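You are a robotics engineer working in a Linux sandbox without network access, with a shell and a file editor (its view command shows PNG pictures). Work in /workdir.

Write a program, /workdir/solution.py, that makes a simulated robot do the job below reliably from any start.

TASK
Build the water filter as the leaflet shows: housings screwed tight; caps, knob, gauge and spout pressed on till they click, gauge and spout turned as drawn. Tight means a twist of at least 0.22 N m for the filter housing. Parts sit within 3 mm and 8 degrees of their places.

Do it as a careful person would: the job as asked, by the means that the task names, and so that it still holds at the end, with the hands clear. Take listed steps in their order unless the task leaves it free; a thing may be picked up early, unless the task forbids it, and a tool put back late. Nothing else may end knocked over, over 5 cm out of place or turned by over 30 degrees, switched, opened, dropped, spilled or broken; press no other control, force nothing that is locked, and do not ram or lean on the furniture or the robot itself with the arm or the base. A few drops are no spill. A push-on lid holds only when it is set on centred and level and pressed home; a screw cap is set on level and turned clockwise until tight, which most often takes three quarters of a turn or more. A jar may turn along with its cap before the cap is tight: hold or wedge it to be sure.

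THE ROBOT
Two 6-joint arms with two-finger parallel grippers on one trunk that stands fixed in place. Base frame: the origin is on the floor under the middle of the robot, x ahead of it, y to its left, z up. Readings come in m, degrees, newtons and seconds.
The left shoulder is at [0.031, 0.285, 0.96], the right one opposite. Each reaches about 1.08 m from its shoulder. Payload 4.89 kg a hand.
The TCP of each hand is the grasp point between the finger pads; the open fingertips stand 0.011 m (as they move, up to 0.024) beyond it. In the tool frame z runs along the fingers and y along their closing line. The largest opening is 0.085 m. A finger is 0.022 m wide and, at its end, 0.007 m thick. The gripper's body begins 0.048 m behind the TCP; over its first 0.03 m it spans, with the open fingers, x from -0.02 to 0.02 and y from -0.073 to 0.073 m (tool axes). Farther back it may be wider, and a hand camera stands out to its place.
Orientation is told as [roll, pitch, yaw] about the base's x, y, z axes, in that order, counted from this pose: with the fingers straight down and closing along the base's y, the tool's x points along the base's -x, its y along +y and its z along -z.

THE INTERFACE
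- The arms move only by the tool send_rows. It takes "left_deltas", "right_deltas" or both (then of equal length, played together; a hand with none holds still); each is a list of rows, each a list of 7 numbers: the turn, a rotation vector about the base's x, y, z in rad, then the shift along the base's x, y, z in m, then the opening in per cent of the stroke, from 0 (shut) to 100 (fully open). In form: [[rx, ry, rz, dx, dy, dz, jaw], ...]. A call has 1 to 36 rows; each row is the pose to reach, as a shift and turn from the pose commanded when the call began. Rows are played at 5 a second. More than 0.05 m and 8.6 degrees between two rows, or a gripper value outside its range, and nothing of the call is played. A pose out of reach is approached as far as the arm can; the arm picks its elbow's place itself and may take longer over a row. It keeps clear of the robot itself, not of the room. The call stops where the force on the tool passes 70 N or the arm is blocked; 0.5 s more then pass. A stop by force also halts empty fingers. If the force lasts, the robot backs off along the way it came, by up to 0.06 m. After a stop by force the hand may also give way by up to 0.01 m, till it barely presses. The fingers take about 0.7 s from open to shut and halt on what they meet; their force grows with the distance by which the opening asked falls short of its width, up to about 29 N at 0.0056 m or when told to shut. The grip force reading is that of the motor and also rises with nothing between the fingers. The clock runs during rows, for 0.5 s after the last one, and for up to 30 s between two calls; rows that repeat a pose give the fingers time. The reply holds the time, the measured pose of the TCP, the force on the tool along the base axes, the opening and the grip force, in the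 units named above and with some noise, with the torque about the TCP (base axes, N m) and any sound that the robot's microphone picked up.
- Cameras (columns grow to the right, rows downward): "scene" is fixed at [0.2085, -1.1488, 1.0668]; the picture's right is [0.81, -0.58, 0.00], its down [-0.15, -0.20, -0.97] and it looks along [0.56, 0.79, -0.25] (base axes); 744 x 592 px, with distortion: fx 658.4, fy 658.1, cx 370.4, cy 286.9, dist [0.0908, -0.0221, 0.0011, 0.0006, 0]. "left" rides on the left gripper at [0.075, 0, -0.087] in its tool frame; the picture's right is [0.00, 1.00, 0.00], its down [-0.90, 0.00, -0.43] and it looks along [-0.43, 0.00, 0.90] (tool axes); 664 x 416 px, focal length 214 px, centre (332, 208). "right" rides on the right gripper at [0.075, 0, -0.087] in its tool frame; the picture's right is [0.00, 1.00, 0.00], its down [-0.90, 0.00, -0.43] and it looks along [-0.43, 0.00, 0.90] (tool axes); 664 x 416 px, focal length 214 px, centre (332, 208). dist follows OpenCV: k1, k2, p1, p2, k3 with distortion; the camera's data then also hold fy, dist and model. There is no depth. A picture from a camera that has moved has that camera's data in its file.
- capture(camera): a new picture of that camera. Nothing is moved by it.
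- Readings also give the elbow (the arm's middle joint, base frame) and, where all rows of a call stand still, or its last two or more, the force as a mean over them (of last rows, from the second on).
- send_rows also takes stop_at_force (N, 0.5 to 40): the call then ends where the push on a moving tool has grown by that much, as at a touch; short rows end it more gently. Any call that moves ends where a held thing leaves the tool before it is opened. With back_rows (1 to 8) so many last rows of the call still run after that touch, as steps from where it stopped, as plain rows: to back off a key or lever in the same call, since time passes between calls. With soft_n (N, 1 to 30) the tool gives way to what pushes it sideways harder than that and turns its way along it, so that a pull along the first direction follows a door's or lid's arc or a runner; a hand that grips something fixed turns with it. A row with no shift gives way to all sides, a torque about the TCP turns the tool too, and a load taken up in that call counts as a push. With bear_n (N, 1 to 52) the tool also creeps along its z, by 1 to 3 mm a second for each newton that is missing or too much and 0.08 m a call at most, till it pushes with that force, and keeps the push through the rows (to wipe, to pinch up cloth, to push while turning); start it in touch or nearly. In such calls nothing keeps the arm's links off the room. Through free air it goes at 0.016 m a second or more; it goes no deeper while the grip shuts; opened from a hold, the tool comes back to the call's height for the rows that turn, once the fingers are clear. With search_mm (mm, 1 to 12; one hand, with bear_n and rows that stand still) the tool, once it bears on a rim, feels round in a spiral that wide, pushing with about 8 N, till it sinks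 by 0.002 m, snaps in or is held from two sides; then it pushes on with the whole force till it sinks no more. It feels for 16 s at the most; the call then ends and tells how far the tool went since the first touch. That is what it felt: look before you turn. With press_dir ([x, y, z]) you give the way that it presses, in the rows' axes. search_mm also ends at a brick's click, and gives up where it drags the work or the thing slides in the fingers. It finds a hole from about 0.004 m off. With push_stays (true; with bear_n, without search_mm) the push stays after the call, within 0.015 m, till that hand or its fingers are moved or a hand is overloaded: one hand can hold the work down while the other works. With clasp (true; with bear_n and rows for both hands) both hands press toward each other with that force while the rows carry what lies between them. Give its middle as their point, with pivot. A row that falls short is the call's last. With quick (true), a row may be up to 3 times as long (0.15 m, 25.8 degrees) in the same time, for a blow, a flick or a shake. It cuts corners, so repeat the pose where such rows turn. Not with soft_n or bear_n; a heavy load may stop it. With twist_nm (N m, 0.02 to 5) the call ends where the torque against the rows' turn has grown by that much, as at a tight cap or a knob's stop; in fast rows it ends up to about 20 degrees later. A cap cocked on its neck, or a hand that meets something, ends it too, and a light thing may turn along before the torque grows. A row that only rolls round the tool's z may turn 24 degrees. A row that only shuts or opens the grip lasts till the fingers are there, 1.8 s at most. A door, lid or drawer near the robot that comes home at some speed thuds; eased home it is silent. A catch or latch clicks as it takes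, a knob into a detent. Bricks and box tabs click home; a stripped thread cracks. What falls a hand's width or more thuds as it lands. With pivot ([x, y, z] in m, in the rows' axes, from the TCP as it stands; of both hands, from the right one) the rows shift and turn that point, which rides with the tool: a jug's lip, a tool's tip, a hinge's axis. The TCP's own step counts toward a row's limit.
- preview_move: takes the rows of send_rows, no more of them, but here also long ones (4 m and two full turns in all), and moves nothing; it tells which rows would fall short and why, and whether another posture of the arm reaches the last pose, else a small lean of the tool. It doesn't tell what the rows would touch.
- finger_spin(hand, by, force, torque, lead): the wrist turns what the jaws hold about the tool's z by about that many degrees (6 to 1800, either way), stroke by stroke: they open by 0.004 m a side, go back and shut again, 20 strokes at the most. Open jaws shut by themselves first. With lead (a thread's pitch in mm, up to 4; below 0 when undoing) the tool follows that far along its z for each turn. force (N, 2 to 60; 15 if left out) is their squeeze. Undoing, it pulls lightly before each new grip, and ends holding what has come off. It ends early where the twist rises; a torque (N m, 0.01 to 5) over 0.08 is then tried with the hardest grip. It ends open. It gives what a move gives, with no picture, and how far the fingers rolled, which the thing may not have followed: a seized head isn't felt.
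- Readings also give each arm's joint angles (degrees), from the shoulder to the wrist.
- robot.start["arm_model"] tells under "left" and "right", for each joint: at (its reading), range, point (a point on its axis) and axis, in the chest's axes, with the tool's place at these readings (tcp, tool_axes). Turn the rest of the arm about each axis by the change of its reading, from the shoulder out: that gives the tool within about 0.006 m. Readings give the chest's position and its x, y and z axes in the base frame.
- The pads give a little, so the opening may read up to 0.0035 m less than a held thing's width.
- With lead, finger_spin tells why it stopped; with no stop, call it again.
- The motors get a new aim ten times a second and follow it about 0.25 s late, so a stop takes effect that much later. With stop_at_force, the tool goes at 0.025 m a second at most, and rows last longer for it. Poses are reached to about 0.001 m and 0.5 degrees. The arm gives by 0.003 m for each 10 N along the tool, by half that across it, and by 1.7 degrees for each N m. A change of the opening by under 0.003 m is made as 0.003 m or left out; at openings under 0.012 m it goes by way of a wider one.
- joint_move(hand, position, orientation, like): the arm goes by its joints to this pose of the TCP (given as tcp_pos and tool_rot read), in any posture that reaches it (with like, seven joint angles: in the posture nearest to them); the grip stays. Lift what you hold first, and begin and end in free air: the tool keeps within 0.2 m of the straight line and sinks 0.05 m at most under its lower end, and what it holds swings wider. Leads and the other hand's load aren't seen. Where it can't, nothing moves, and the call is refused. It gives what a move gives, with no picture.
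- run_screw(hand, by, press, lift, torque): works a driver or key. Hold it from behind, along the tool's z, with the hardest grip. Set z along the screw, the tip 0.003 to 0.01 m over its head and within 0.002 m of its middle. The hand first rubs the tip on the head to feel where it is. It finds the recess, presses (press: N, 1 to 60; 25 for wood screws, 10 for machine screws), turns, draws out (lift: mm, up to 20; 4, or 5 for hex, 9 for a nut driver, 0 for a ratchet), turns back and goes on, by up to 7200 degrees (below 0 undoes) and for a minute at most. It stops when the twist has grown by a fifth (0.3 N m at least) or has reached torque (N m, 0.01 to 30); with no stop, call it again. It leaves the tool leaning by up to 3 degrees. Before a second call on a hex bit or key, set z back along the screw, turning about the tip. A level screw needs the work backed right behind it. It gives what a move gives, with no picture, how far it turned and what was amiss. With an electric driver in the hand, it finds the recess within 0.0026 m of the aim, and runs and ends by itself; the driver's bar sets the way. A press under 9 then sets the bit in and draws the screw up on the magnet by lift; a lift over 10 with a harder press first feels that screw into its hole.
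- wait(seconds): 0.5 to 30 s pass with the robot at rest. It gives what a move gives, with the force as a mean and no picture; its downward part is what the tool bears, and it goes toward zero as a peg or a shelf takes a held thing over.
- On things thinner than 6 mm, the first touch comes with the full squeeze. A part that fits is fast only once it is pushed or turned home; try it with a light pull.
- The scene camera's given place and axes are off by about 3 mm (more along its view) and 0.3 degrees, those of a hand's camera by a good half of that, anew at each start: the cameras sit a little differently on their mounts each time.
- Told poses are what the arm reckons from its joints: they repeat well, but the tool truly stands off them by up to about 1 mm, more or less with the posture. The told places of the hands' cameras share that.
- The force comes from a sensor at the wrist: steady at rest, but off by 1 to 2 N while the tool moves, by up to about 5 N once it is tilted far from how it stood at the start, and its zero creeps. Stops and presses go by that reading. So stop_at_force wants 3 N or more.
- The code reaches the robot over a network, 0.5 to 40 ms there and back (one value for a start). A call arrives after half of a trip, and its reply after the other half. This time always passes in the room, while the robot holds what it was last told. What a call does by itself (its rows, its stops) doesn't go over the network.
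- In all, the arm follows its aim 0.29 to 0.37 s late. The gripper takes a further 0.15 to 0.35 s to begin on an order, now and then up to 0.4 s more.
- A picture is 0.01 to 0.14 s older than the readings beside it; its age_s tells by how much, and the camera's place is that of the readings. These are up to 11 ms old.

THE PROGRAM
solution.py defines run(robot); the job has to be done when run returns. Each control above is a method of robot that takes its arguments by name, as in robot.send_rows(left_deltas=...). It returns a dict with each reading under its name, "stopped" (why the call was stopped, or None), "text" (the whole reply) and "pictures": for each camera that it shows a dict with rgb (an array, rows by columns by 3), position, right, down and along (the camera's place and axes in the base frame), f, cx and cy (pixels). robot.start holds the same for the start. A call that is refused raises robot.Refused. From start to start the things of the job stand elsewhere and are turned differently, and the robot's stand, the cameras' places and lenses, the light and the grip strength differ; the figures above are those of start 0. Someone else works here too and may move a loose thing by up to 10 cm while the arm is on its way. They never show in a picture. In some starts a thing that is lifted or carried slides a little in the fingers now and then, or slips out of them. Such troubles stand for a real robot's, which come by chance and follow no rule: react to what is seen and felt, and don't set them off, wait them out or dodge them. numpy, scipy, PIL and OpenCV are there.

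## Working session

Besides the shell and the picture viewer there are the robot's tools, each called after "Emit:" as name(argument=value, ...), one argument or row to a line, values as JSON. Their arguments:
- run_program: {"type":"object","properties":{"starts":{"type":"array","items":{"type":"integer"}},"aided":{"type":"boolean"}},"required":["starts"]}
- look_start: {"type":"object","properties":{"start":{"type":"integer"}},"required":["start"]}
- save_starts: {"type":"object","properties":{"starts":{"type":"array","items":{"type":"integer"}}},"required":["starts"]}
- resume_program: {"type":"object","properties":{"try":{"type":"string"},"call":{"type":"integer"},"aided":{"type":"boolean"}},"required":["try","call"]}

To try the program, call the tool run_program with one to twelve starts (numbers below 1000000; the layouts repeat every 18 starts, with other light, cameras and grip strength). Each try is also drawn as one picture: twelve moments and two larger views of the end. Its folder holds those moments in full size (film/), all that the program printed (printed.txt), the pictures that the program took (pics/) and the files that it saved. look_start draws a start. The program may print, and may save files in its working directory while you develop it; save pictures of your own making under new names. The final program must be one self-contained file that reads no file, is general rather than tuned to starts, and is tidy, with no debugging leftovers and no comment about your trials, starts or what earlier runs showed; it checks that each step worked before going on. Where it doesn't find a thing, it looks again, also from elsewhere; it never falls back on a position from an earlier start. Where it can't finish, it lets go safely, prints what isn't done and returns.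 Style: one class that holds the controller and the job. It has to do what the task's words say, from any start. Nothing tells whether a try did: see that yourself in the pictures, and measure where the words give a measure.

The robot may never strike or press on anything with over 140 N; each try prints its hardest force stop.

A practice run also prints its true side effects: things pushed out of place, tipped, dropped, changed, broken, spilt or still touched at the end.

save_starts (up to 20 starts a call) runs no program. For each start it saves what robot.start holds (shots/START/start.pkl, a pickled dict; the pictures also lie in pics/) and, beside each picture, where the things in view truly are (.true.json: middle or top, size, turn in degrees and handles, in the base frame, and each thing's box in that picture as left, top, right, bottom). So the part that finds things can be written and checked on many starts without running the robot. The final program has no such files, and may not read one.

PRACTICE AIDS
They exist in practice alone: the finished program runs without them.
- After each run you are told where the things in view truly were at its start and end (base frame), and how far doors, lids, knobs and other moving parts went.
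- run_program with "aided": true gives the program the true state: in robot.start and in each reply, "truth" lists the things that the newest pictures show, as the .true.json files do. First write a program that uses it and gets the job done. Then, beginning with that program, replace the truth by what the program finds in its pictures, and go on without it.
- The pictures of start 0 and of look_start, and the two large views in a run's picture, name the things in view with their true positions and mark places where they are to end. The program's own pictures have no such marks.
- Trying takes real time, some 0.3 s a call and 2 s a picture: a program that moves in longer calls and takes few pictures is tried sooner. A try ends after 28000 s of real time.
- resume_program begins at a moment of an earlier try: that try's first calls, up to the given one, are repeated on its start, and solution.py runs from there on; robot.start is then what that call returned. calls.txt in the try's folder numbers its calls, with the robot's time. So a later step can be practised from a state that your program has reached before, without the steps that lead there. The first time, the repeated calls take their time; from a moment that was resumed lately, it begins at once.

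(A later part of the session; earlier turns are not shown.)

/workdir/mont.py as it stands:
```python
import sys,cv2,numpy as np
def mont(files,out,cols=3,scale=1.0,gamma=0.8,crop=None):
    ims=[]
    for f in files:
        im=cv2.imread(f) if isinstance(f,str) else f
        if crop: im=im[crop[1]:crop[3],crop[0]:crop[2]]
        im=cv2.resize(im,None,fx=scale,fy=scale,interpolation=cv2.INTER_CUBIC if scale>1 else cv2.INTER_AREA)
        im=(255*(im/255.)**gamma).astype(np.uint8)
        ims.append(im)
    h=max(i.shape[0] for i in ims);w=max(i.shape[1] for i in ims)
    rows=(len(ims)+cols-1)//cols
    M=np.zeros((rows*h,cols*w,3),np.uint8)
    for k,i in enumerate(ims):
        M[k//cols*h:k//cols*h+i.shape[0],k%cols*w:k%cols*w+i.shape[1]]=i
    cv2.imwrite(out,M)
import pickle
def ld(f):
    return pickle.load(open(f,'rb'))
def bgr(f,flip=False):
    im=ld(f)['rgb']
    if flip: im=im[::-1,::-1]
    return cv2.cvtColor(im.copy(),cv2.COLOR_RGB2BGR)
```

Emit:
run_program(
  starts=[9,12],
  aided=true,
)

```text
start 9: the program ran to its end; ended at 66 s after 48 calls; force stops 0; side effects: none; picture: runs/005_start9/film.png
truly, at the start (base frame, m): water filter base middle [0.697, 0.004, 0.736], turned -88.0 degrees; seal ring middle [0.619, -0.413, 0.728], turned -1.0 degrees; sediment cartridge middle [0.659, 0.367, 0.764], turned -175.0 degrees; centring ring middle [0.583, 0.446, 0.724], turned -175.0 degrees; seal ring middle [0.621, -0.327, 0.728], turned -1.0 degrees; carbon cartridge middle [0.668, 0.282, 0.764], turned -175.0 degrees; centring ring middle [0.592, 0.361, 0.724], turned -175.0 degrees; seal ring middle [0.622, -0.241, 0.728], turned -1.0 degrees; mineral cartridge middle [0.651, 0.453, 0.764], turned -175.0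 degrees; centring ring middle [0.6, 0.275, 0.724], turned -175.0 degrees; drip tray middle [0.764, -0.34, 0.73], turned -1.0 degrees; drip grid middle [0.656, -0.52, 0.727], turned 105.0 degrees; filter housing middle [0.731, 0.46, 0.771], turned -175.0 degrees; drain cap middle [0.693, -0.334, 0.727], turned -1.0 degrees; filter housing middle [0.739, 0.375, 0.771], turned -175.0 degrees; drain cap middle [0.548, -0.463, 0.719], turned 1.0 degrees
truly, at the end (base frame, m): water filter base middle [0.697, 0.004, 0.736], turned -88.0 degrees; seal ring middle [0.619, -0.413, 0.728], turned -1.0 degrees; sediment cartridge middle [0.659, 0.367, 0.764], turned -175.0 degrees; centring ring middle [0.583, 0.446, 0.724], turned -175.0 degrees; seal ring middle [0.621, -0.327, 0.728], turned -1.0 degrees; carbon cartridge middle [0.668, 0.282, 0.764], turned -175.0 degrees; centring ring middle [0.592, 0.361, 0.724], turned -175.0 degrees; seal ring middle [0.622, -0.241, 0.728], turned -1.0 degrees; mineral cartridge middle [0.651, 0.453, 0.764], turned -175.0 degrees; centring ring middle [0.6, 0.275, 0.724], turned -175.0 degrees; drip tray middle [0.764, -0.34, 0.73], turned -1.0 degrees; drip grid middle [0.656, -0.52, 0.727], turned 105.0 degrees; filter housing middle [0.731, 0.46, 0.771], turned -175.0 degrees; drain cap middle [0.693, -0.334, 0.727], turned -1.0 degrees; filter housing middle [0.739, 0.375, 0.771], turned -175.0 degrees; drain cap middle [0.548, -0.463, 0.719], turned 1.0 degrees
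ht joints allow a turn about the tool's z of: [150.0, -190.0]"]
 | t 33.5 p [0.7308, -0.0946, 0.8098] r [0.1, 0.0, -0.1] F [-0.6, -0.6, -0.5] T [0.06, -0.09, 0.02] w 0.0852 0.1 | None ["right joints allow a turn about the tool's z of: [160.0, -190.0]"]
 | t 36.0 p [0.7007, -0.0956, 0.8195] r [0.2, -0.1, -60.1] F [-0.3, -0.4, -0.2] T [0.05, -0.04, 0.01] w 0.0852 0.0 | None ["right joints allow a turn about the tool's z of: [100.0, -250.0]"]
 | t 38.5 p [0.669, -0.0467, 0.7994] r [-0.1, -0.1, -0.2] F [0.3, 0.0, 0.0] T [0.0, 0.04, 0.02] w 0.0852 0.0 | None ["right joints allow a turn about the tool's z of: [150.0, -190.0]"]
 | t 40.2 p [0.6632, 0.1033, 0.7996] r [-0.2, -0.1, -0.2] F [-0.1, -0.8, 0.1] T [0.11, -0.02, 0.0] w 0.0852 0.1 | None ["right joints allow a turn about the tool's z of: [140.0, -200.0]"]
 | t 42.3 p [0.6173, 0.0017, 0.8002] r [0.2, -45.1, -0.3] F [-0.2, -0.7, -1.4] T [0.06, -0.17, 0.04] w 0.0852 0.1 | None ["right joints allow a turn about the tool's z of: [150.0, -200.0]"]
 | t 48.3 p [0.6946, 0.0636, 0.9196] r [0.1, 0.1, -0.1] F [-0.1, 0.6, -0.1] T [-0.09, 0.01, 0.0] w 0.0852 0.0 | None ["left joints allow a turn about the tool's z of: [190.0, -150.0]"]
 | t 49.5 p [0.6951, 0.0642, 0.8501] r [0.1, 0.0, 0.0] F [-0.1, 0.3, -0.1] T [-0.05, 0.0, -0.01] w 0.0852 0.0 | None ["left joints allow a turn about the tool's z of: [190.0, -150.0]"]
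 | t 52.2 p [0.6951, 0.0642, 0.8501] r [0.1, -0.1, 70.0] F [-0.3, 0.6, 0.1] T [-0.1, 0.0, 0.0] w 0.0852 0.0 | None ["left joints allow a turn about the tool's z of: [260.0, -80.0]"]
 | t 56.9 p [0.695, 0.064, 0.8502] r [-0.2, 0.0, -80.0] F [-0.6, 0.4, 0.0] T [-0.05, -0.08, 0.0] w 0.0852 0.1 | None ["left joints allow a turn about the tool's z of: [110.0, -230.0]"]
 | t 59.4 p [0.695, 0.0639, 0.8503] r [0.0, -0.1, -139.9] F [-0.8, -0.1, -0.3] T [-0.01, -0.09, 0.0] w 0.0852 0.0 | None ["left joints allow a turn about the tool's z of: [50.0, -290.0]"]
 | t 63.1 p [0.7246, 0.0653, 0.8098] r [-0.1, 0.1, -30.1] F [-0.7, 0.9, 0.1] T [-0.15, -0.07, -0.01] w 0.0852 0.0 | None ["left joints allow a turn about the tool's z of: [160.0, -180.0]"]
 | t 64.8 p [0.6945, 0.0641, 0.8102] r [-0.1, -24.9, -30.0] F [1.4, 1.1, -0.9] T [-0.16, 0.18, -0.13] w 0.0852 0.1 | None ["left joints allow a turn about the tool's z of: [160.0, -180.0]"]
 | t 66.3 p [0.698, -0.0256, 0.8101] r [0.0, -24.8, -30.1] F [2.0, 1.3, -0.5] T [-0.19, 0.27, -0.14] w 0.0852 0.0 | None ["left joints allow a turn about the tool's z of: [170.0, -180.0]"]

start 12: the program ran to its end; ended at 66 s after 48 calls; force stops 0; side effects: none; picture: runs/005_start12/film.png
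truly, at the start (base frame, m): water filter base middle [0.69, -0.001, 0.736], turned -94.0 degrees; seal ring middle [0.608, -0.426, 0.728], turned 0.0 degrees; sediment cartridge middle [0.669, 0.332, 0.764], turned 179.0 degrees; centring ring middle [0.603, 0.419, 0.724], turned 179.0 degrees; seal ring middle [0.608, -0.34, 0.728], turned 0.0 degrees; carbon cartridge middle [0.668, 0.246, 0.764], turned 179.0 degrees; centring ring middle [0.601, 0.333, 0.724], turned 179.0 degrees; seal ring middle [0.608, -0.254, 0.728], turned 0.0 degrees; mineral cartridge middle [0.671, 0.418, 0.764], turned 179.0 degrees; centring ring middle [0.6, 0.248, 0.724], turned 179.0 degrees; drip tray middle [0.752, -0.35, 0.73], turned 0.0 degrees; drip grid middle [0.713, -0.571, 0.727], turned -123.0 degrees; filter housing middle [0.751, 0.416, 0.771], turned 179.0 degrees; drain cap middle [0.68, -0.345, 0.727], turned 0.0 degrees; filter housing middle [0.749, 0.33, 0.771], turned 179.0 degrees; drain cap middle [0.68, -0.507, 0.719], turned 44.0 degrees
truly, at the end (base frame, m): water filter base middle [0.69, -0.001, 0.736], turned -94.0 degrees; seal ring middle [0.608, -0.426, 0.728], turned 0.0 degrees; sediment cartridge middle [0.669, 0.332, 0.764], turned 179.0 degrees; centring ring middle [0.603, 0.419, 0.724], turned 179.0 degrees; seal ring middle [0.608, -0.34, 0.728], turned 0.0 degrees; carbon cartridge middle [0.668, 0.246, 0.764], turned 179.0 degrees; centring ring middle [0.601, 0.333, 0.724], turned 179.0 degrees; seal ring middle [0.608, -0.254, 0.728], turned 0.0 degrees; mineral cartridge middle [0.671, 0.418, 0.764], turned 179.0 degrees; centring ring middle [0.6, 0.248, 0.724], turned 179.0 degrees; drip tray middle [0.752, -0.35, 0.73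], turned 0.0 degrees; drip grid middle [0.713, -0.571, 0.727], turned -123.0 degrees; filter housing middle [0.751, 0.416, 0.771], turned 179.0 degrees; drain cap middle [0.68, -0.345, 0.727], turned 0.0 degrees; filter housing middle [0.749, 0.33, 0.771], turned 179.0 degrees; drain cap middle [0.68, -0.507, 0.719], turned 44.0 degrees
 None ["right joints allow a turn about the tool's z of: [150.0, -190.0]"]
 | t 32.8 p [0.7126, -0.1027, 0.81] r [0.3, 0.0, 0.1] F [-0.1, 0.2, 0.2] T [-0.04, 0.01, -0.02] w 0.0851 0.1 | None ["right joints allow a turn about the tool's z of: [160.0, -190.0]"]
 | t 35.2 p [0.6833, -0.1005, 0.8194] r [0.1, 0.0, -59.8] F [0.3, 0.5, 0.1] T [-0.08, 0.05, 0.0] w 0.0851 0.0 | None ["right joints allow a turn about the tool's z of: [100.0, -250.0]"]
 | t 37.7 p [0.6565, -0.0489, 0.7999] r [0.0, -0.1, 0.0] F [0.3, -0.2, -0.1] T [0.03, 0.05, 0.0] w 0.0851 0.0 | None ["right joints allow a turn about the tool's z of: [150.0, -190.0]"]
 | t 39.4 p [0.6668, 0.1011, 0.8] r [-0.1, 0.0, -0.1] F [-0.1, 0.0, -0.3] T [0.0, -0.02, 0.02] w 0.0851 0.1 | None ["right joints allow a turn about the tool's z of: [140.0, -200.0]"]
 | t 41.4 p [0.6098, 0.0044, 0.8007] r [-0.1, -45.0, 0.2] F [0.7, -0.9, 0.6] T [0.03, 0.24, 0.05] w 0.0851 0.0 | None ["right joints allow a turn about the tool's z of: [150.0, -200.0]"]
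 | t 47.7 p [0.6936, 0.0591, 0.9198] r [0.0, 0.0, -0.1] F [-0.6, 0.0, 0.9] T [-0.01, -0.08, -0.01] w 0.0851 0.1 | None ["left joints allow a turn about the tool's z of: [190.0, -150.0]"]
 | t 48.9 p [0.6938, 0.0591, 0.85] r [0.0, 0.0, 0.0] F [-1.1, -0.2, 0.3] T [0.02, -0.14, 0.01] w 0.0851 0.0 | None ["left joints allow a turn about the tool's z of: [190.0, -150.0]"]
 | t 51.6 p [0.6938, 0.0591, 0.8502] r [0.1, 0.0, 70.0] F [-0.4, -0.1, 0.7] T [0.03, -0.04, -0.01] w 0.0851 0.1 | None ["left joints allow a turn about the tool's z of: [260.0, -80.0]"]
 | t 56.3 p [0.6937, 0.0591, 0.8502] r [-0.2, -0.1, -80.1] F [0.1, -0.4, 0.4] T [0.05, 0.03, -0.01] w 0.0851 0.0 | None ["left joints allow a turn about the tool's z of: [110.0, -230.0]"]
 | t 58.7 p [0.6936, 0.0592, 0.8503] r [-0.2, -0.1, -139.8] F [-1.0, -0.2, 0.7] T [0.0, -0.13, 0.01] w 0.0851 0.2 | None ["left joints allow a turn about the tool's z of: [50.0, -290.0]"]
 | t 62.4 p [0.7239, 0.0574, 0.8103] r [-0.2, 0.0, -30.0] F [-0.2, 0.2, 0.5] T [-0.03, -0.02, 0.0] w 0.0851 0.1 | None ["left joints allow a turn about the tool's z of: [160.0, -180.0]"]
 | t 64.1 p [0.6941, 0.0595, 0.8099] r [-0.1, -24.8, -29.9] F [-0.4, -0.4, -0.5] T [0.04, -0.1, 0.05] w 0.0851 0.0 | None ["left joints allow a turn about the tool's z of: [160.0, -180.0]"]
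 | t 65.5 p [0.6876, -0.0305, 0.81] r [0.0, -24.7, -29.9] F [-0.6, 0.2, -0.3] T [-0.04, -0.12, 0.0] w 0.0851 0.1 | None ["left joints allow a turn about the tool's z of: [170.0, -180.0]"]
```

```bash
cd /workdir; ls runs
```

```text
002_start15
003_start0
004_start0
005_start12
005_start9
```

```bash
cd /workdir; cat > vis.py <<'E'
import numpy as np,cv2,pickle
from scipy.spatial.transform import Rotation as Rot
from scipy.optimize import least_squares
def mkcam(p):
    A=np.array([p['right'],p['down'],p['along']],float);u,_,vt=np.linalg.svd(A)
    img=np.log(p['rgb'].astype(np.float32)+8)
    return dict(pos=np.array(p['position'],float),A=u@vt,f=p['f'],c=np.array([p['cx'],p['cy']]),rgb=p['rgb'],img=cv2.GaussianBlur(np.sqrt(p['rgb'].astype(np.float32)),(0,0),.6))
def adj(c,m):
    d=dict(c);d['pos']=c['pos']+c['A'].T@m[:3];d['A']=Rot.from_rotvec(m[3:6]).as_matrix()@c['A']
    if len(m)>6: d['f']=c['f']*(1+m[6]);d['k']=m[7]
    return d
def pr(c,X):
    Y=(X-c['pos'])@c['A'].T;x=Y[...,:2]/np.maximum(Y[...,2:],1e-3)
    if 'k' in c: x=x*(1+c['k']*(x*x).sum(-1,keepdims=True))
    return c['c']+c['f']*x
def arc(c,r,z,a0=0,a1=2*np.pi,n=24):
    a=a0+(np.arange(n)+.5)/n*(a1-a0)
    return np.c_[c[0]+r*np.cos(a),c[1]+r*np.sin(a),np.full(n,z),-np.sin(a),np.cos(a),np.zeros(n)]
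def seg(a,b,n):
    a=np.array(a,float);b=np.array(b,float);t=(np.arange(n)+.5)[:,None]/n
    return np.c_[a+t*(b-a),np.tile((b-a)/np.linalg.norm(b-a),(n,1))]
def outline(c,r,z0,z1,eye,n=24,foot=True):
    """silhouette of an upright cylinder, anticlockwise seen from above"""
    d=eye[:2]-np.array(c[:2]);b=np.arctan2(d[1],d[0]);h=np.arccos(min(1,r/np.linalg.norm(d)))
    L=[arc(c,r,z1,b+h,b+2*np.pi-h,n//2)]
    for s in(1,-1):
        p=np.array(c[:2])+r*np.array([np.cos(b+s*h),np.sin(b+s*h)])
        L.append(seg([*p,z0],[*p,z1],n//6) if s>0 else seg([*p,z1],[*p,z0],n//6))
    if foot: L.append(arc(c,r,z0,b-h,b+h,n//2))
    return np.vstack(L)
FING=np.array([[0,416],[0,375],[95,320],[180,285],[232,238],[255,238],[258,280],[235,335],[235,416],[429,416],[429,335],[406,280],[409,238],[432,238],[484,285],[570,320],[664,375],[664,416]])
MASK=np.zeros((416,664),np.uint8);cv2.fillPoly(MASK,[FING],1);MASK[350:]=1;MASK=cv2.dilate(MASK,np.ones((7,7)));MASK[:4]=1;MASK[:,:4]=1;MASK[:,-4:]=1
def edges(c,M,reach,sign=None):
    q=pr(c,M[:,:3]);t=pr(c,M[:,:3]+1e-4*M[:,3:6])-q;ln=np.linalg.norm(t,axis=1,keepdims=True);t/=ln+1e-12
    n=np.c_[-t[:,1],t[:,0]]
    s=np.arange(-reach-1,reach+1.01,.5)
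    G=(q[:,None,None]+s[None,:,None,None]*n[:,None,None]+np.array([-1,0,1.])[None,None,:,None]*t[:,None,None]).astype(np.float32).reshape(len(q),-1,2)
    P=cv2.remap(c['img'].mean(2),G[...,0],G[...,1],cv2.INTER_LINEAR).reshape(len(q),len(s),3).mean(2)
    g=P[:,2:]-P[:,:-2];s=s[1:-1]
    if sign is None: sign=np.zeros(len(q))
    g=np.where(sign[:,None]==0,abs(g),g*sign[:,None])
    pk=(g[:,1:-1]>=g[:,2:])&(g[:,1:-1]>g[:,:-2])
    sc=np.where(pk,g[:,1:-1],0)*np.exp(-.5*(s[1:-1]/reach)**2)
    k=sc.argmax(1)+1;i=np.arange(len(q));a,b,cc=g[i,k-1],g[i,k],g[i,k+1]
    off=s[k]+.5*np.clip(.5*(a-cc)/np.minimum(a-2*b+cc,-1e-6),-1,1)
    qi=np.clip(np.round(q).astype(int),0,[663,415])
    w=np.clip(sc.max(1)/.5,0,1)*(sc.max(1)>.1)*(MASK[qi[:,1],qi[:,0]]==0)
    return q+off[:,None]*n,n,w
def draw(c,M,scale=3,E=None,box=None):
    im=cv2.resize(cv2.cvtColor((255*(c['rgb']/255.)**.6).astype(np.uint8),cv2.COLOR_RGB2BGR),None,fx=scale,fy=scale,interpolation=cv2.INTER_CUBIC)
    Q=pr(c,M[:,:3])
    for q in Q: cv2.circle(im,tuple(np.round((q+.5)*scale-.5).astype(int)),1,(0,255,0),-1)
    if box:
        lo=np.clip(Q.min(0)-8,0,None).astype(int)*scale;hi=(Q.max(0)+8).astype(int)*scale
        im=im[lo[1]:hi[1],lo[0]:hi[0]]
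    return im
E
cat > ba.py <<'E'
from vis import *
from mont import *
import sys
G0=dict(zt=28,nu0=-141,nu1=-58,nu2=25,nv=29,nr=21.5,ni=18,nz=42,sz=52,sr=5,pv=-42,pu0=-141,pu1=-99.5,pu2=-58,pu3=25,pu4=74,pr=5,pz=38,pz2=40,fu=135,fv=-27,fi=28,fz=34,qu=135,qv=48,qz=46,hu=180,hv=70,ez=27)
def model(g,eye):
    g={k:v/1000 for k,v in g.items()};L=[];S=[]
    def add(M,s): L.append(M);S.append(np.full(len(M),s))
    for i in range(3):
        c=(g['nu%d'%i],g['nv'])
        add(outline(c,g['nr'],g['zt'],g['nz'],eye,36),1)
        add(arc(c,g['ni'],g['nz'],n=24),0)
        add(arc(c,g['sr'],g['sz'],n=10),0)
    for i in range(5):
        c=(g['pu%d'%i],g['pv'])
        if i in(0,2,3): add(outline(c,g['pr'],g['zt'],g['pz'],eye,18),1)
        else: add(outline(c,g['pr'],g['zt'],g['pz2'],eye,18),0)
    add(outline((g['qu'],g['qv']),g['pr'],g['zt'],g['qz'],eye,18),0)
    k=[(1,1),(-1,1),(-1,-1),(1,-1)]
    for j in range(4):
        a,b=k[j],k[(j+1)%4]
        add(seg([g['fu']+a[0]*g['fi'],g['fv']+a[1]*g['fi'],g['fz']],[g['fu']+b[0]*g['fi'],g['fv']+b[1]*g['fi'],g['fz']],10)[1:-1],0)
    return np.vstack(L),np.concatenate(S)
def world(pose,g,c):
    R=Rot.from_euler('z',pose[2]).as_matrix();o=np.array([pose[0],pose[1],.71])
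    M,S=model(g,(c['pos']-o)@R)
    return np.c_[M[:,:3]@R.T+o,M[:,3:]@R.T],S
if __name__=='__main__':
    sets=[('runs/005_start9/R%02d.pkl',15,(.697,.004,-88)),('runs/005_start9/L%02d.pkl',8,(.697,.004,-88)),('runs/005_start12/R%02d.pkl',15,(.69,-.001,-94)),('runs/005_start12/L%02d.pkl',8,(.69,-.001,-94))]
    cams=[[mkcam(ld(f%i)) for i in range(n)] for f,n,_ in sets]
    keys=[k for k in G0 if k not in('hu','hv','ez','sz')]
    x0=np.concatenate([[p[0]*1000,p[1]*1000,p[2]]+[0]*8 for _,_,p in sets]+[[G0[k] for k in keys]]).astype(float)
    def unp(x):
        g=dict(G0);g.update(zip(keys,x[44:]))
        return g,[(np.array([x[11*i]/1000,x[11*i+1]/1000,np.radians(x[11*i+2])]),np.r_[x[11*i+3:11*i+6]/1000,np.radians(x[11*i+6:11*i+9]),x[11*i+9:11*i+11]/100]) for i in range(4)]
    x=x0.copy();sig=np.r_[np.tile([.5,.5,.5,3,3,3,.4,.4,.4,.3,.3],4),np.full(len(keys),3)]
    for it,reach in enumerate((5,4,3,2.5,2,1.5,1.5)):
        g,S=unp(x);E=[]
        for (pose,m),cs in zip(S,cams):
            for c in cs:
                c=adj(c,m);M,sg=world(pose,g,c);E.append(edges(c,M,reach,sg))
        def res(x):
            g,S=unp(x);r=[];k=0
            for (pose,m),cs in zip(S,cams):
                for c in cs:
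                    c=adj(c,m);M,_=world(pose,g,c);e,n,w=E[k];k+=1
                    r.append(((pr(c,M[:,:3])-e)*n).sum(1))
            return np.concatenate(r)
        w=np.concatenate([e[2] for e in E]);r=res(x)
        J=np.array([(res(x+1e-3*v)-r)/1e-3 for v in np.eye(len(x))]).T
        dx=np.zeros(len(x))
        for _ in range(10):
            W=w/(1+((r+J@dx)/(reach/5))**2)
            dx=-np.linalg.solve(J.T@(W[:,None]*J)+np.diag(1/sig**2),J.T@(W*r)+(x-x0)/sig**2)
        x+=dx;r=res(x);print(it,np.median(abs(r[w>.5])))
    np.set_printoptions(precision=2,suppress=True,linewidth=150)
    print(x[:44].reshape(4,11));g,S=unp(x);print({k:round(float(v),2) for k,v in g.items()})
    pickle.dump((g,S),open('ba.pkl','wb'))
    ims=[]
    for s,i in((0,5),(2,10),(2,8)):
        c=adj(cams[s][i],S[s][1]);ims.append(draw(c,world(S[s][0],g,c)[0],3)[280:850,100:1900])
    mont(ims,'v/a.png',1,1,1)
E
time python3 ba.py
```

```text
0 0.5196155006177289
1 0.3469450415952495
2 0.31436177453074393
3 0.2991895612697613
4 0.2855611893058829
5 0.2720849693548567
6 0.2702458928110413
[[697.22   4.09 -87.89  -0.75   1.12   0.25   0.21  -0.22  -0.1    0.     0.07]
 [696.51   4.43 -87.87  -1.12   0.52  -3.04   0.16   0.05   0.01   0.07   0.02]
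 [689.86  -1.81 -94.47  -0.35  -0.47  -2.17   0.1    0.05   0.     0.01  -0.03]
 [690.18  -0.67 -94.5    0.31  -0.15  -6.85   0.14  -0.24   0.17   0.18   0.01]]
{'zt': 28.7, 'nu0': -140.13, 'nu1': -58.12, 'nu2': 23.86, 'nv': 27.73, 'nr': 22.18, 'ni': 18.42, 'nz': 43.25, 'sz': 52.0, 'sr': 5.02, 'pv': -42.23, 'pu0': -140.14, 'pu1': -99.07, 'pu2': -58.13, 'pu3': 23.83, 'pu4': 73.63, 'pr': 4.89, 'pz': 38.4, 'pz2': 38.49, 'fu': 133.75, 'fv': -29.31, 'fi': 28.65, 'fz': 33.49, 'qu': 134.71, 'qv': 45.66, 'qz': 45.28, 'hu': 180.0, 'hv': 70.0, 'ez': 27.0}
real	0m27.179s
user	0m27.802s
sys	0m0.414s
```

View /workdir/v/a.png

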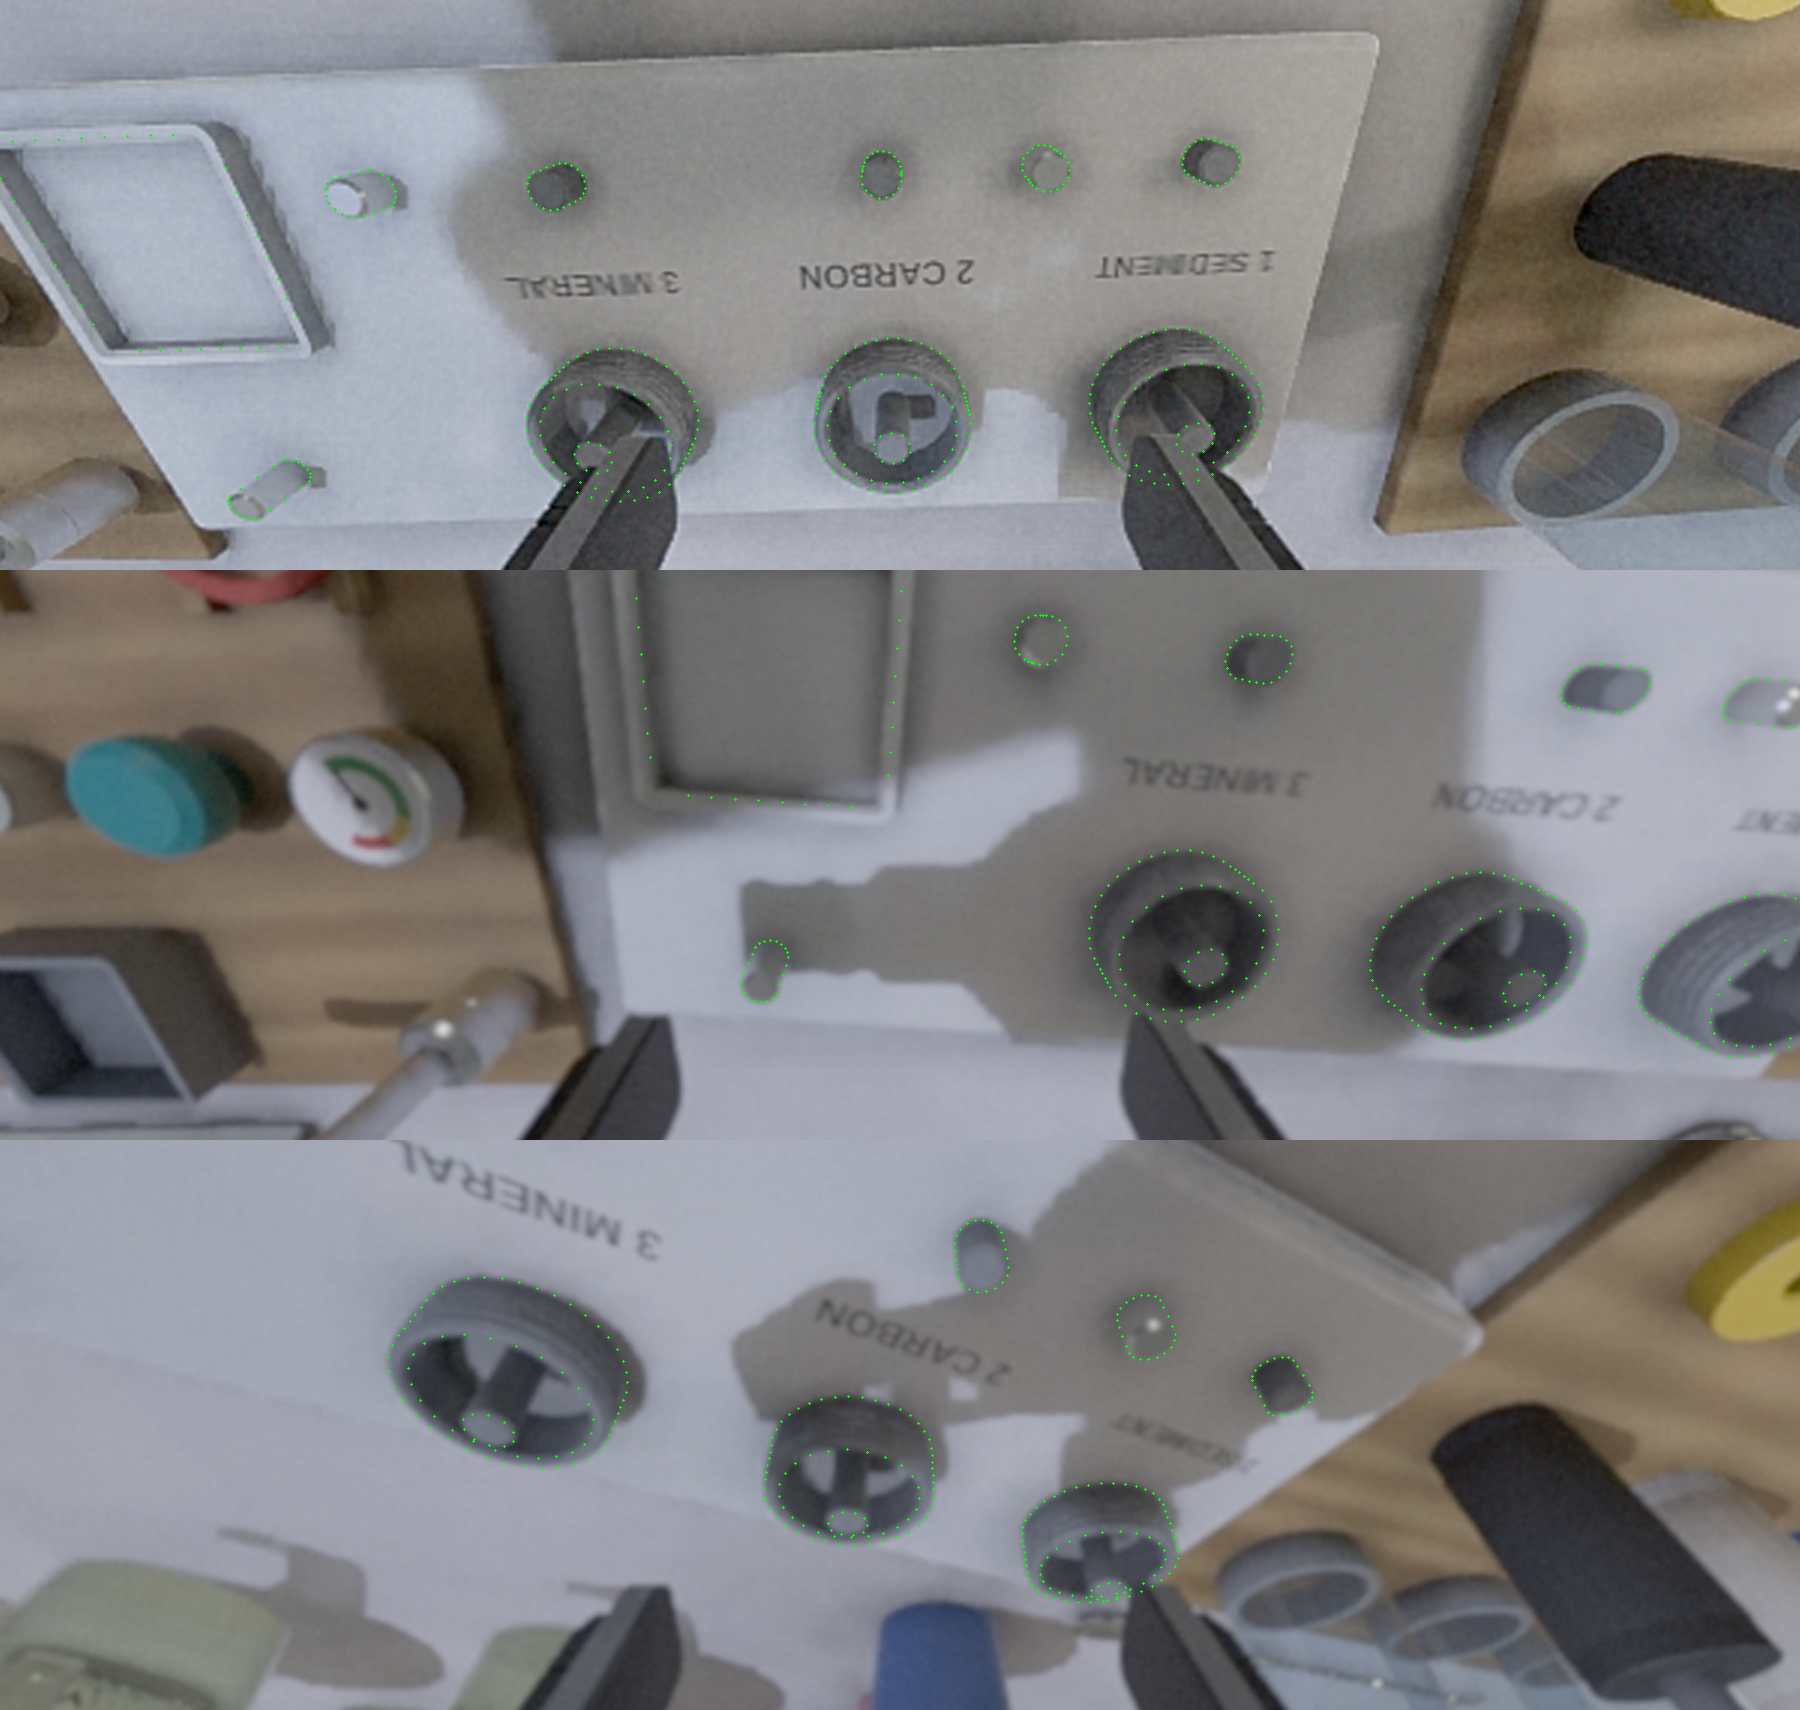

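```bash
cd /workdir; cat >> vis.py <<'E'
def edges3(c,M,reach,sign=None):
    q=pr(c,M[:,:3]);t=pr(c,M[:,:3]+1e-4*M[:,3:6])-q;ln=np.linalg.norm(t,axis=1,keepdims=True);t/=ln+1e-12
    n=np.c_[-t[:,1],t[:,0]]
    s=np.arange(-reach-1,reach+1.01,.5)
    G=(q[:,None,None]+s[None,:,None,None]*n[:,None,None]+np.array([-1,0,1.])[None,None,:,None]*t[:,None,None]).astype(np.float32).reshape(len(q),-1,2)
    P=cv2.remap(c['img'],G[...,0],G[...,1],cv2.INTER_LINEAR).reshape(len(q),len(s),3,3).mean(2)
    D=P[:,2:]-P[:,:-2];s=s[1:-1];m=D.mean(2,keepdims=True)
    g=np.sqrt(m[...,0]**2+4*((D-m)**2).sum(2))
    pk=(g[:,1:-1]>=g[:,2:])&(g[:,1:-1]>g[:,:-2])
    sc=np.where(pk,g[:,1:-1],0)*np.exp(-.5*(s[1:-1]/reach)**2)
    k=sc.argmax(1)+1;i=np.arange(len(q));a,b,cc=g[i,k-1],g[i,k],g[i,k+1]
    off=s[k]+.5*np.clip(.5*(a-cc)/np.minimum(a-2*b+cc,-1e-6),-1,1)
    qi=np.clip(np.round(q).astype(int),0,[663,415])
    w=np.clip(sc.max(1)/.5,0,1)*(sc.max(1)>.1)*(MASK[qi[:,1],qi[:,0]]==0)
    return q+off[:,None]*n,n,w
def gfit(fn,x0,sig,cams,reaches=(5,4,3,2,1.5,1.5),ed=edges3):
    x0=np.array(x0,float);x=x0.copy();sig=np.array(sig,float)
    for reach in reaches:
        E=[]
        for c in cams:
            c2,M,S=fn(x,c);E.append(ed(c2,M,reach,S))
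        def res(x):
            r=[]
            for c,(e,n,w) in zip(cams,E):
                c2,M,S=fn(x,c);r.append(((pr(c2,M[:,:3])-e)*n).sum(1))
            return np.concatenate(r)
        w=np.concatenate([e[2] for e in E]);r=res(x)
        J=np.array([(res(x+1e-3*v)-r)/1e-3 for v in np.eye(len(x))]).T;dx=np.zeros(len(x))
        for _ in range(10):
            W=w/(1+((r+J@dx)/(reach/5))**2)
            dx=-np.linalg.solve(J.T@(W[:,None]*J)+np.diag(1/sig**2),J.T@(W*r)+(x-x0)/sig**2)
        x+=dx
    r=res(x);return x,np.median(abs(r[w>.3]))
E
cat > parts.py <<'E'
from vis import *
from mont import *
import ba,glob,geo
np.set_printoptions(precision=2,suppress=True,linewidth=150)
g,_=pickle.load(open('ba.pkl','rb'))
D='runs/004_start0/'
def calib(names,pose):
    cams=[mkcam(ld(D+n+'.pkl')) for n in names]
    def fn(x,c):
        c=adj(c,np.r_[x[3:6]/1000,np.radians(x[6:9])]);return (c,*ba.world([x[0]/1000,x[1]/1000,np.radians(x[2])],g,c))
    x,e=gfit(fn,[*pose,0,0,0,0,0,0],[.3,.3,.3,3,3,4,.3,.3,.3],cams,(6,5,4,3,2,1.5,1.5),edges);print(x,e)
    return np.r_[x[3:6]/1000,np.radians(x[6:9])]
m=calib(['b_f0','b_f1','b_f2','b_f3','b_b0','b_b1','b_b2','b_b3','b_all','b_side'],(767,-91,-93))
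R={n:adj(mkcam(ld(D+n+'.pkl')),m) for n in ['r_grid','r_cap','r_seal1','r_seal2','r_small','r_gauge','r_tray','r_board','r_spout','b_f0','b_b0','b_all','b_side']}
pickle.dump(R,open('R.pkl','wb'))
c=R['r_spout'];im=draw(c,np.zeros((1,6)),6)[::-1,::-1]
# side-view crop with pixel grid
x0,x1,y0,y1=255,470,70,245
im=im[y0*6:y1*6,x0*6:x1*6].copy()
for u in range(x0+5,x1,20): cv2.putText(im,str(663-u),((u-x0)*6,12),0,.45,(0,0,255));cv2.line(im,((u-x0)*6+3,15),((u-x0)*6+3,30),(0,0,255))
for v in range(y0,y1,20): cv2.putText(im,str(415-v),(0,(v-y0)*6+8),0,.45,(0,0,255));cv2.line(im,(30,(v-y0)*6+3),(45,(v-y0)*6+3),(0,0,255))
cv2.imwrite('v/a.png',im)
def ring(x,c):
    p=x[:2]/1000;return c,np.vstack([outline(p,x[2]/1000,x[4]/1000-.005,x[4]/1000,c['pos'],36),arc(p,x[3]/1000,x[4]/1000)]),None
print('seal',gfit(ring,[674,-436,27.5,22.8,731],[3]*5,[R[n] for n in('r_seal1','r_small','r_board','r_seal2')]))
def cyl(x,c): return c,outline(x[:2]/1000,x[2]/1000,x[3]/1000,x[4]/1000,c['pos'],36),None
print('cap',gfit(cyl,[746,-435,11,719,735],[3]*5,[R[n] for n in('r_seal1','r_small','r_board','r_seal2','r_tray','r_spout')]))
print('knob',gfit(cyl,[743,-390,14.5,730,741],[3]*5,[R[n] for n in('r_seal1','r_small','r_board','r_seal2','r_gauge','r_spout','b_f0')],(8,6,5,4,3,2,1.5)))
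print('gauge',gfit(cyl,[738,-340,16,729,739],[3]*5,[R[n] for n in('r_board','r_seal2','r_gauge','r_spout','b_f0','b_b0')],(8,6,5,4,3,2,1.5)))
E
python3 parts.py
```

```text
[767.49 -91.02 -92.67   2.25  -0.65   2.02   0.05  -0.05   0.19] 0.2851651565452645
seal (array([ 674.06, -435.39,   27.26,   21.96,  731.23]), np.float64(0.3095586620321743))
cap (array([ 746.18, -434.32,   11.11,  720.05,  734.95]), np.float64(0.2747428360515203))
knob (array([ 741.58, -381.41,   14.54,  731.12,  742.19]), np.float64(0.40096709330569624))
gauge (array([ 737.31, -341.01,   14.87,  730.08,  743.28]), np.float64(0.5691534909016984))
```

View /workdir/v/a.png

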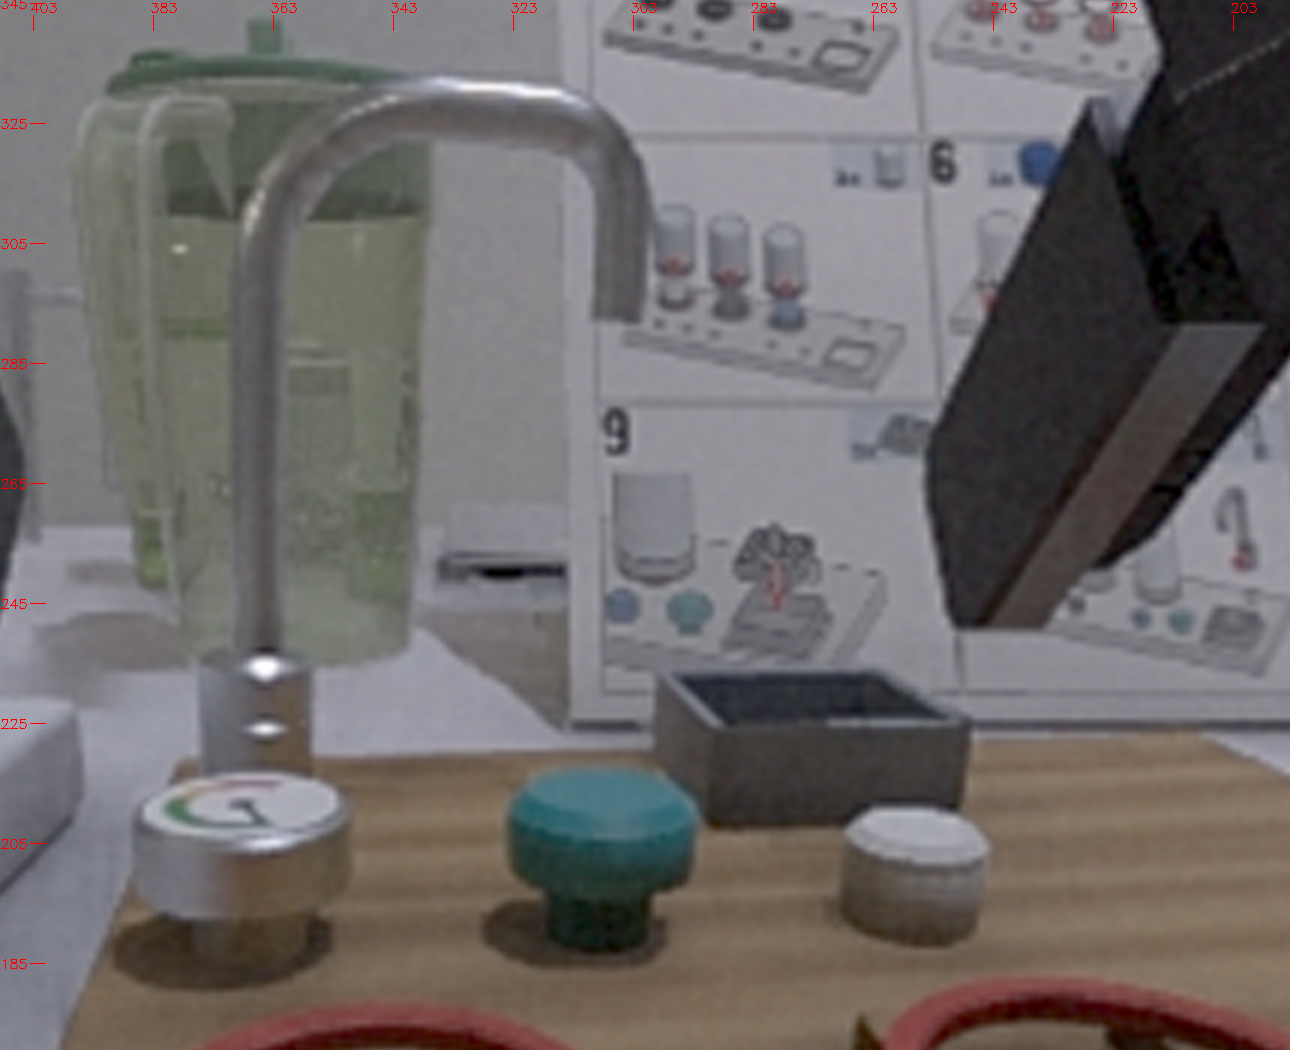

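```bash
cd /workdir; cat > parts2.py <<'E'
from vis import *
from mont import *
import ba,geo
np.set_printoptions(precision=2,suppress=True,linewidth=150)
R=pickle.load(open('R.pkl','rb'))
def back(c,u,v,n,d0):
    d=c['A'].T@np.r_[(np.array([u,v])-c['c'])/c['f'],1];return c['pos']+d*(d0-c['pos']@n)/(d@n)
c=R['r_spout']
def tube(P,r,eye):
    T=np.gradient(P,axis=0);T/=np.linalg.norm(T,axis=1,keepdims=True);N=np.cross(T,P-eye);N/=np.linalg.norm(N,axis=1,keepdims=True)
    return np.vstack([np.c_[P+r*N,T],np.c_[P-r*N,T]])
def spout(x,c):
    X,Y,yaw,H,Lr,R1,R2,r,cr,cz=x;a=np.radians(yaw);D=np.array([np.cos(a),np.sin(a),0])
    t=np.linspace(0,np.pi/2,8)
    pts=[(0,z) for z in np.linspace(cz+8,H-R1-3,12)]+list(zip(R1-R1*np.cos(t),H-R1+R1*np.sin(t)))+[(s,H) for s in np.linspace(R1+2,Lr-R2-2,4)]+list(zip(Lr-R2+R2*np.sin(t),H-R2+R2*np.cos(t)))+[(Lr,z) for z in np.linspace(H-R2-3,H-R2-14,4)]
    P=np.array([np.array([X,Y,719+z])+s*D for s,z in pts])/1000
    return c,np.vstack([tube(P,r/1000,c['pos']),outline((X/1000,Y/1000),cr/1000,.719,.719+cz/1000,c['pos'],24)]),None
a=np.radians(5);n=np.array([np.cos(a),np.sin(a),0]);d0=n@np.array([.8095,-.336,0])
for nm,u,v in(('collar top',366,235),('pipe top',333,326.5),('down',305,305),('tip',305.5,292),('pipe',365,290)): print(nm,back(c,u,v,n,d0)*1000)
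cams=[R[k] for k in('r_spout','r_board','b_all','b_b0','b_side')]
x,e=gfit(spout,[809.5,-336,-85,131,68,30,14,4.5,11,28],[3,3,3,4,4,5,5,1,1,4],cams,(8,6,5,4,3,2,1.5));print(x,e)
ims=[draw(k,spout(x,k)[1],3,box=1) for k in cams[:3]]
def cyl(x,c): return c,np.vstack([outline(x[:2]/1000,x[2]/1000,x[3]/1000,x[4]/1000,c['pos'],36),arc(x[:2]/1000,x[5]/1000,x[4]/1000)]),None
cams=[R[n] for n in('r_board','r_seal2','r_gauge','r_spout','b_f0','b_b0')]
x,e=gfit(cyl,[737.5,-339.5,17,730,743,15],[2,2,1,2,2,1],cams,(4,3,2,1.5,1.5));print('gauge',x,e)
ims+=[draw(k,cyl(x,k)[1],5,box=1) for k in cams[2:4]]
def square(cx,cy,yaw,h,z,n=10):
    k=[(1,1),(-1,1),(-1,-1),(1,-1)];a=np.radians(yaw);Q=np.array([[np.cos(a),-np.sin(a)],[np.sin(a),np.cos(a)]])
    P=[np.r_[(np.array([cx,cy])+Q@np.array(q)*h),z]/1000 for q in k]
    return np.vstack([seg(P[j],P[(j+1)%4],n)[1:-1] for j in range(4)])
def tray(x,c): return c,np.vstack([square(*x[:3],x[3],x[5]),square(*x[:3],x[4],x[5])]),None
cams=[R[n] for n in('r_board','r_tray','r_spout','r_small')]
x,e=gfit(tray,[818,-434,5,27,24.5,741],[2,2,2,1,1,2],cams,(3,2,1.5,1.5));print('tray',x,e)
def grid(x,c): return c,np.vstack([square(*x[:3],x[3],x[4]),arc(x[:2]/1000,x[5]/1000,x[6]/1000)]),None
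cams=[R[n] for n in('r_board','r_grid','r_cap','r_spout')]
x,e=gfit(grid,[732,-636,-147,23,728,5.5,745],[2,2,2,1,3,1,2],cams,(4,3,2,1.5,1.5));print('grid',x,e)
ims+=[draw(k,grid(x,k)[1],5,box=1) for k in cams[1:4]]
# frame
g,S=pickle.load(open('ba.pkl','rb'))
cams=[]
for s,f,n in((0,'runs/005_start9/R%02d.pkl',15),(2,'runs/005_start12/R%02d.pkl',15)):
    pose,m=S[s];Q=Rot.from_euler('z',pose[2]).as_matrix()
    for i in range(n):
        k=adj(mkcam(ld(f%i)),m);k['pos']=(k['pos']-[pose[0],pose[1],.71])@Q;k['A']=k['A']@Q;cams.append(k)
def frame(x,c): return c,np.vstack([square(x[0],x[1],0,x[2],x[4]),square(x[0],x[1],0,x[3],x[4])]),None
for x0 in([134,-28,28,31.5,34],[134.5,-28.5,28.5,32,34.5]): print('frame',gfit(frame,x0,[1,1,1,1,1],cams,(2,1.5,1,1,1)))
x,e=gfit(frame,x0,[1,1,1,1,1],cams,(2,1.5,1,1,1))
ims+=[draw(cams[10],frame(x,cams[10])[1],4,box=1)]
def post(x,c): return c,outline(x[:2]/1000,.005,.0285,x[2]/1000,c['pos']),None
print('spost',gfit(post,[134,46,46],[1,1,2],cams,(2,1.5,1.5,1)))
print('kpost',gfit(post,[74,-42,39],[1,1,2],cams,(2,1.5,1.5,1)))
mont([i[:520,:520] for i in ims],'v/a.png',3,1,1)
E
python3 parts2.py
```

```text
collar top [ 807.8  -316.58  749.85]
pipe top [ 811.36 -357.29  850.77]
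down [ 814.15 -389.19  829.59]
tip [ 814.16 -389.22  815.8 ]
pipe [ 808.18 -320.92  813.35]
[ 807.12 -330.67  -83.64  131.5    69.84   32.89   13.22    5.21   10.38   27.83] 0.6157458490846298
gauge [ 737.22 -339.62   16.7   729.76  742.99   13.89] 0.5147272631041859
tray [ 818.68 -433.33    4.94   27.19   23.9   740.49] 0.2538666504019193
grid [ 733.24 -635.93 -147.03   21.78  726.7     5.74  744.92] 0.48749832569629736
frame (array([134.79, -28.92,  27.51,  31.51,  33.68]), np.float64(0.39539994839664444))
frame (array([134.55, -29.13,  27.26,  31.67,  35.04]), np.float64(0.35973468708730605))
spost (array([134.82,  45.75,  45.08]), np.float64(0.22225113428464627))
kpost (array([ 73.67, -42.15,  38.32]), np.float64(0.3517529296982999))
```

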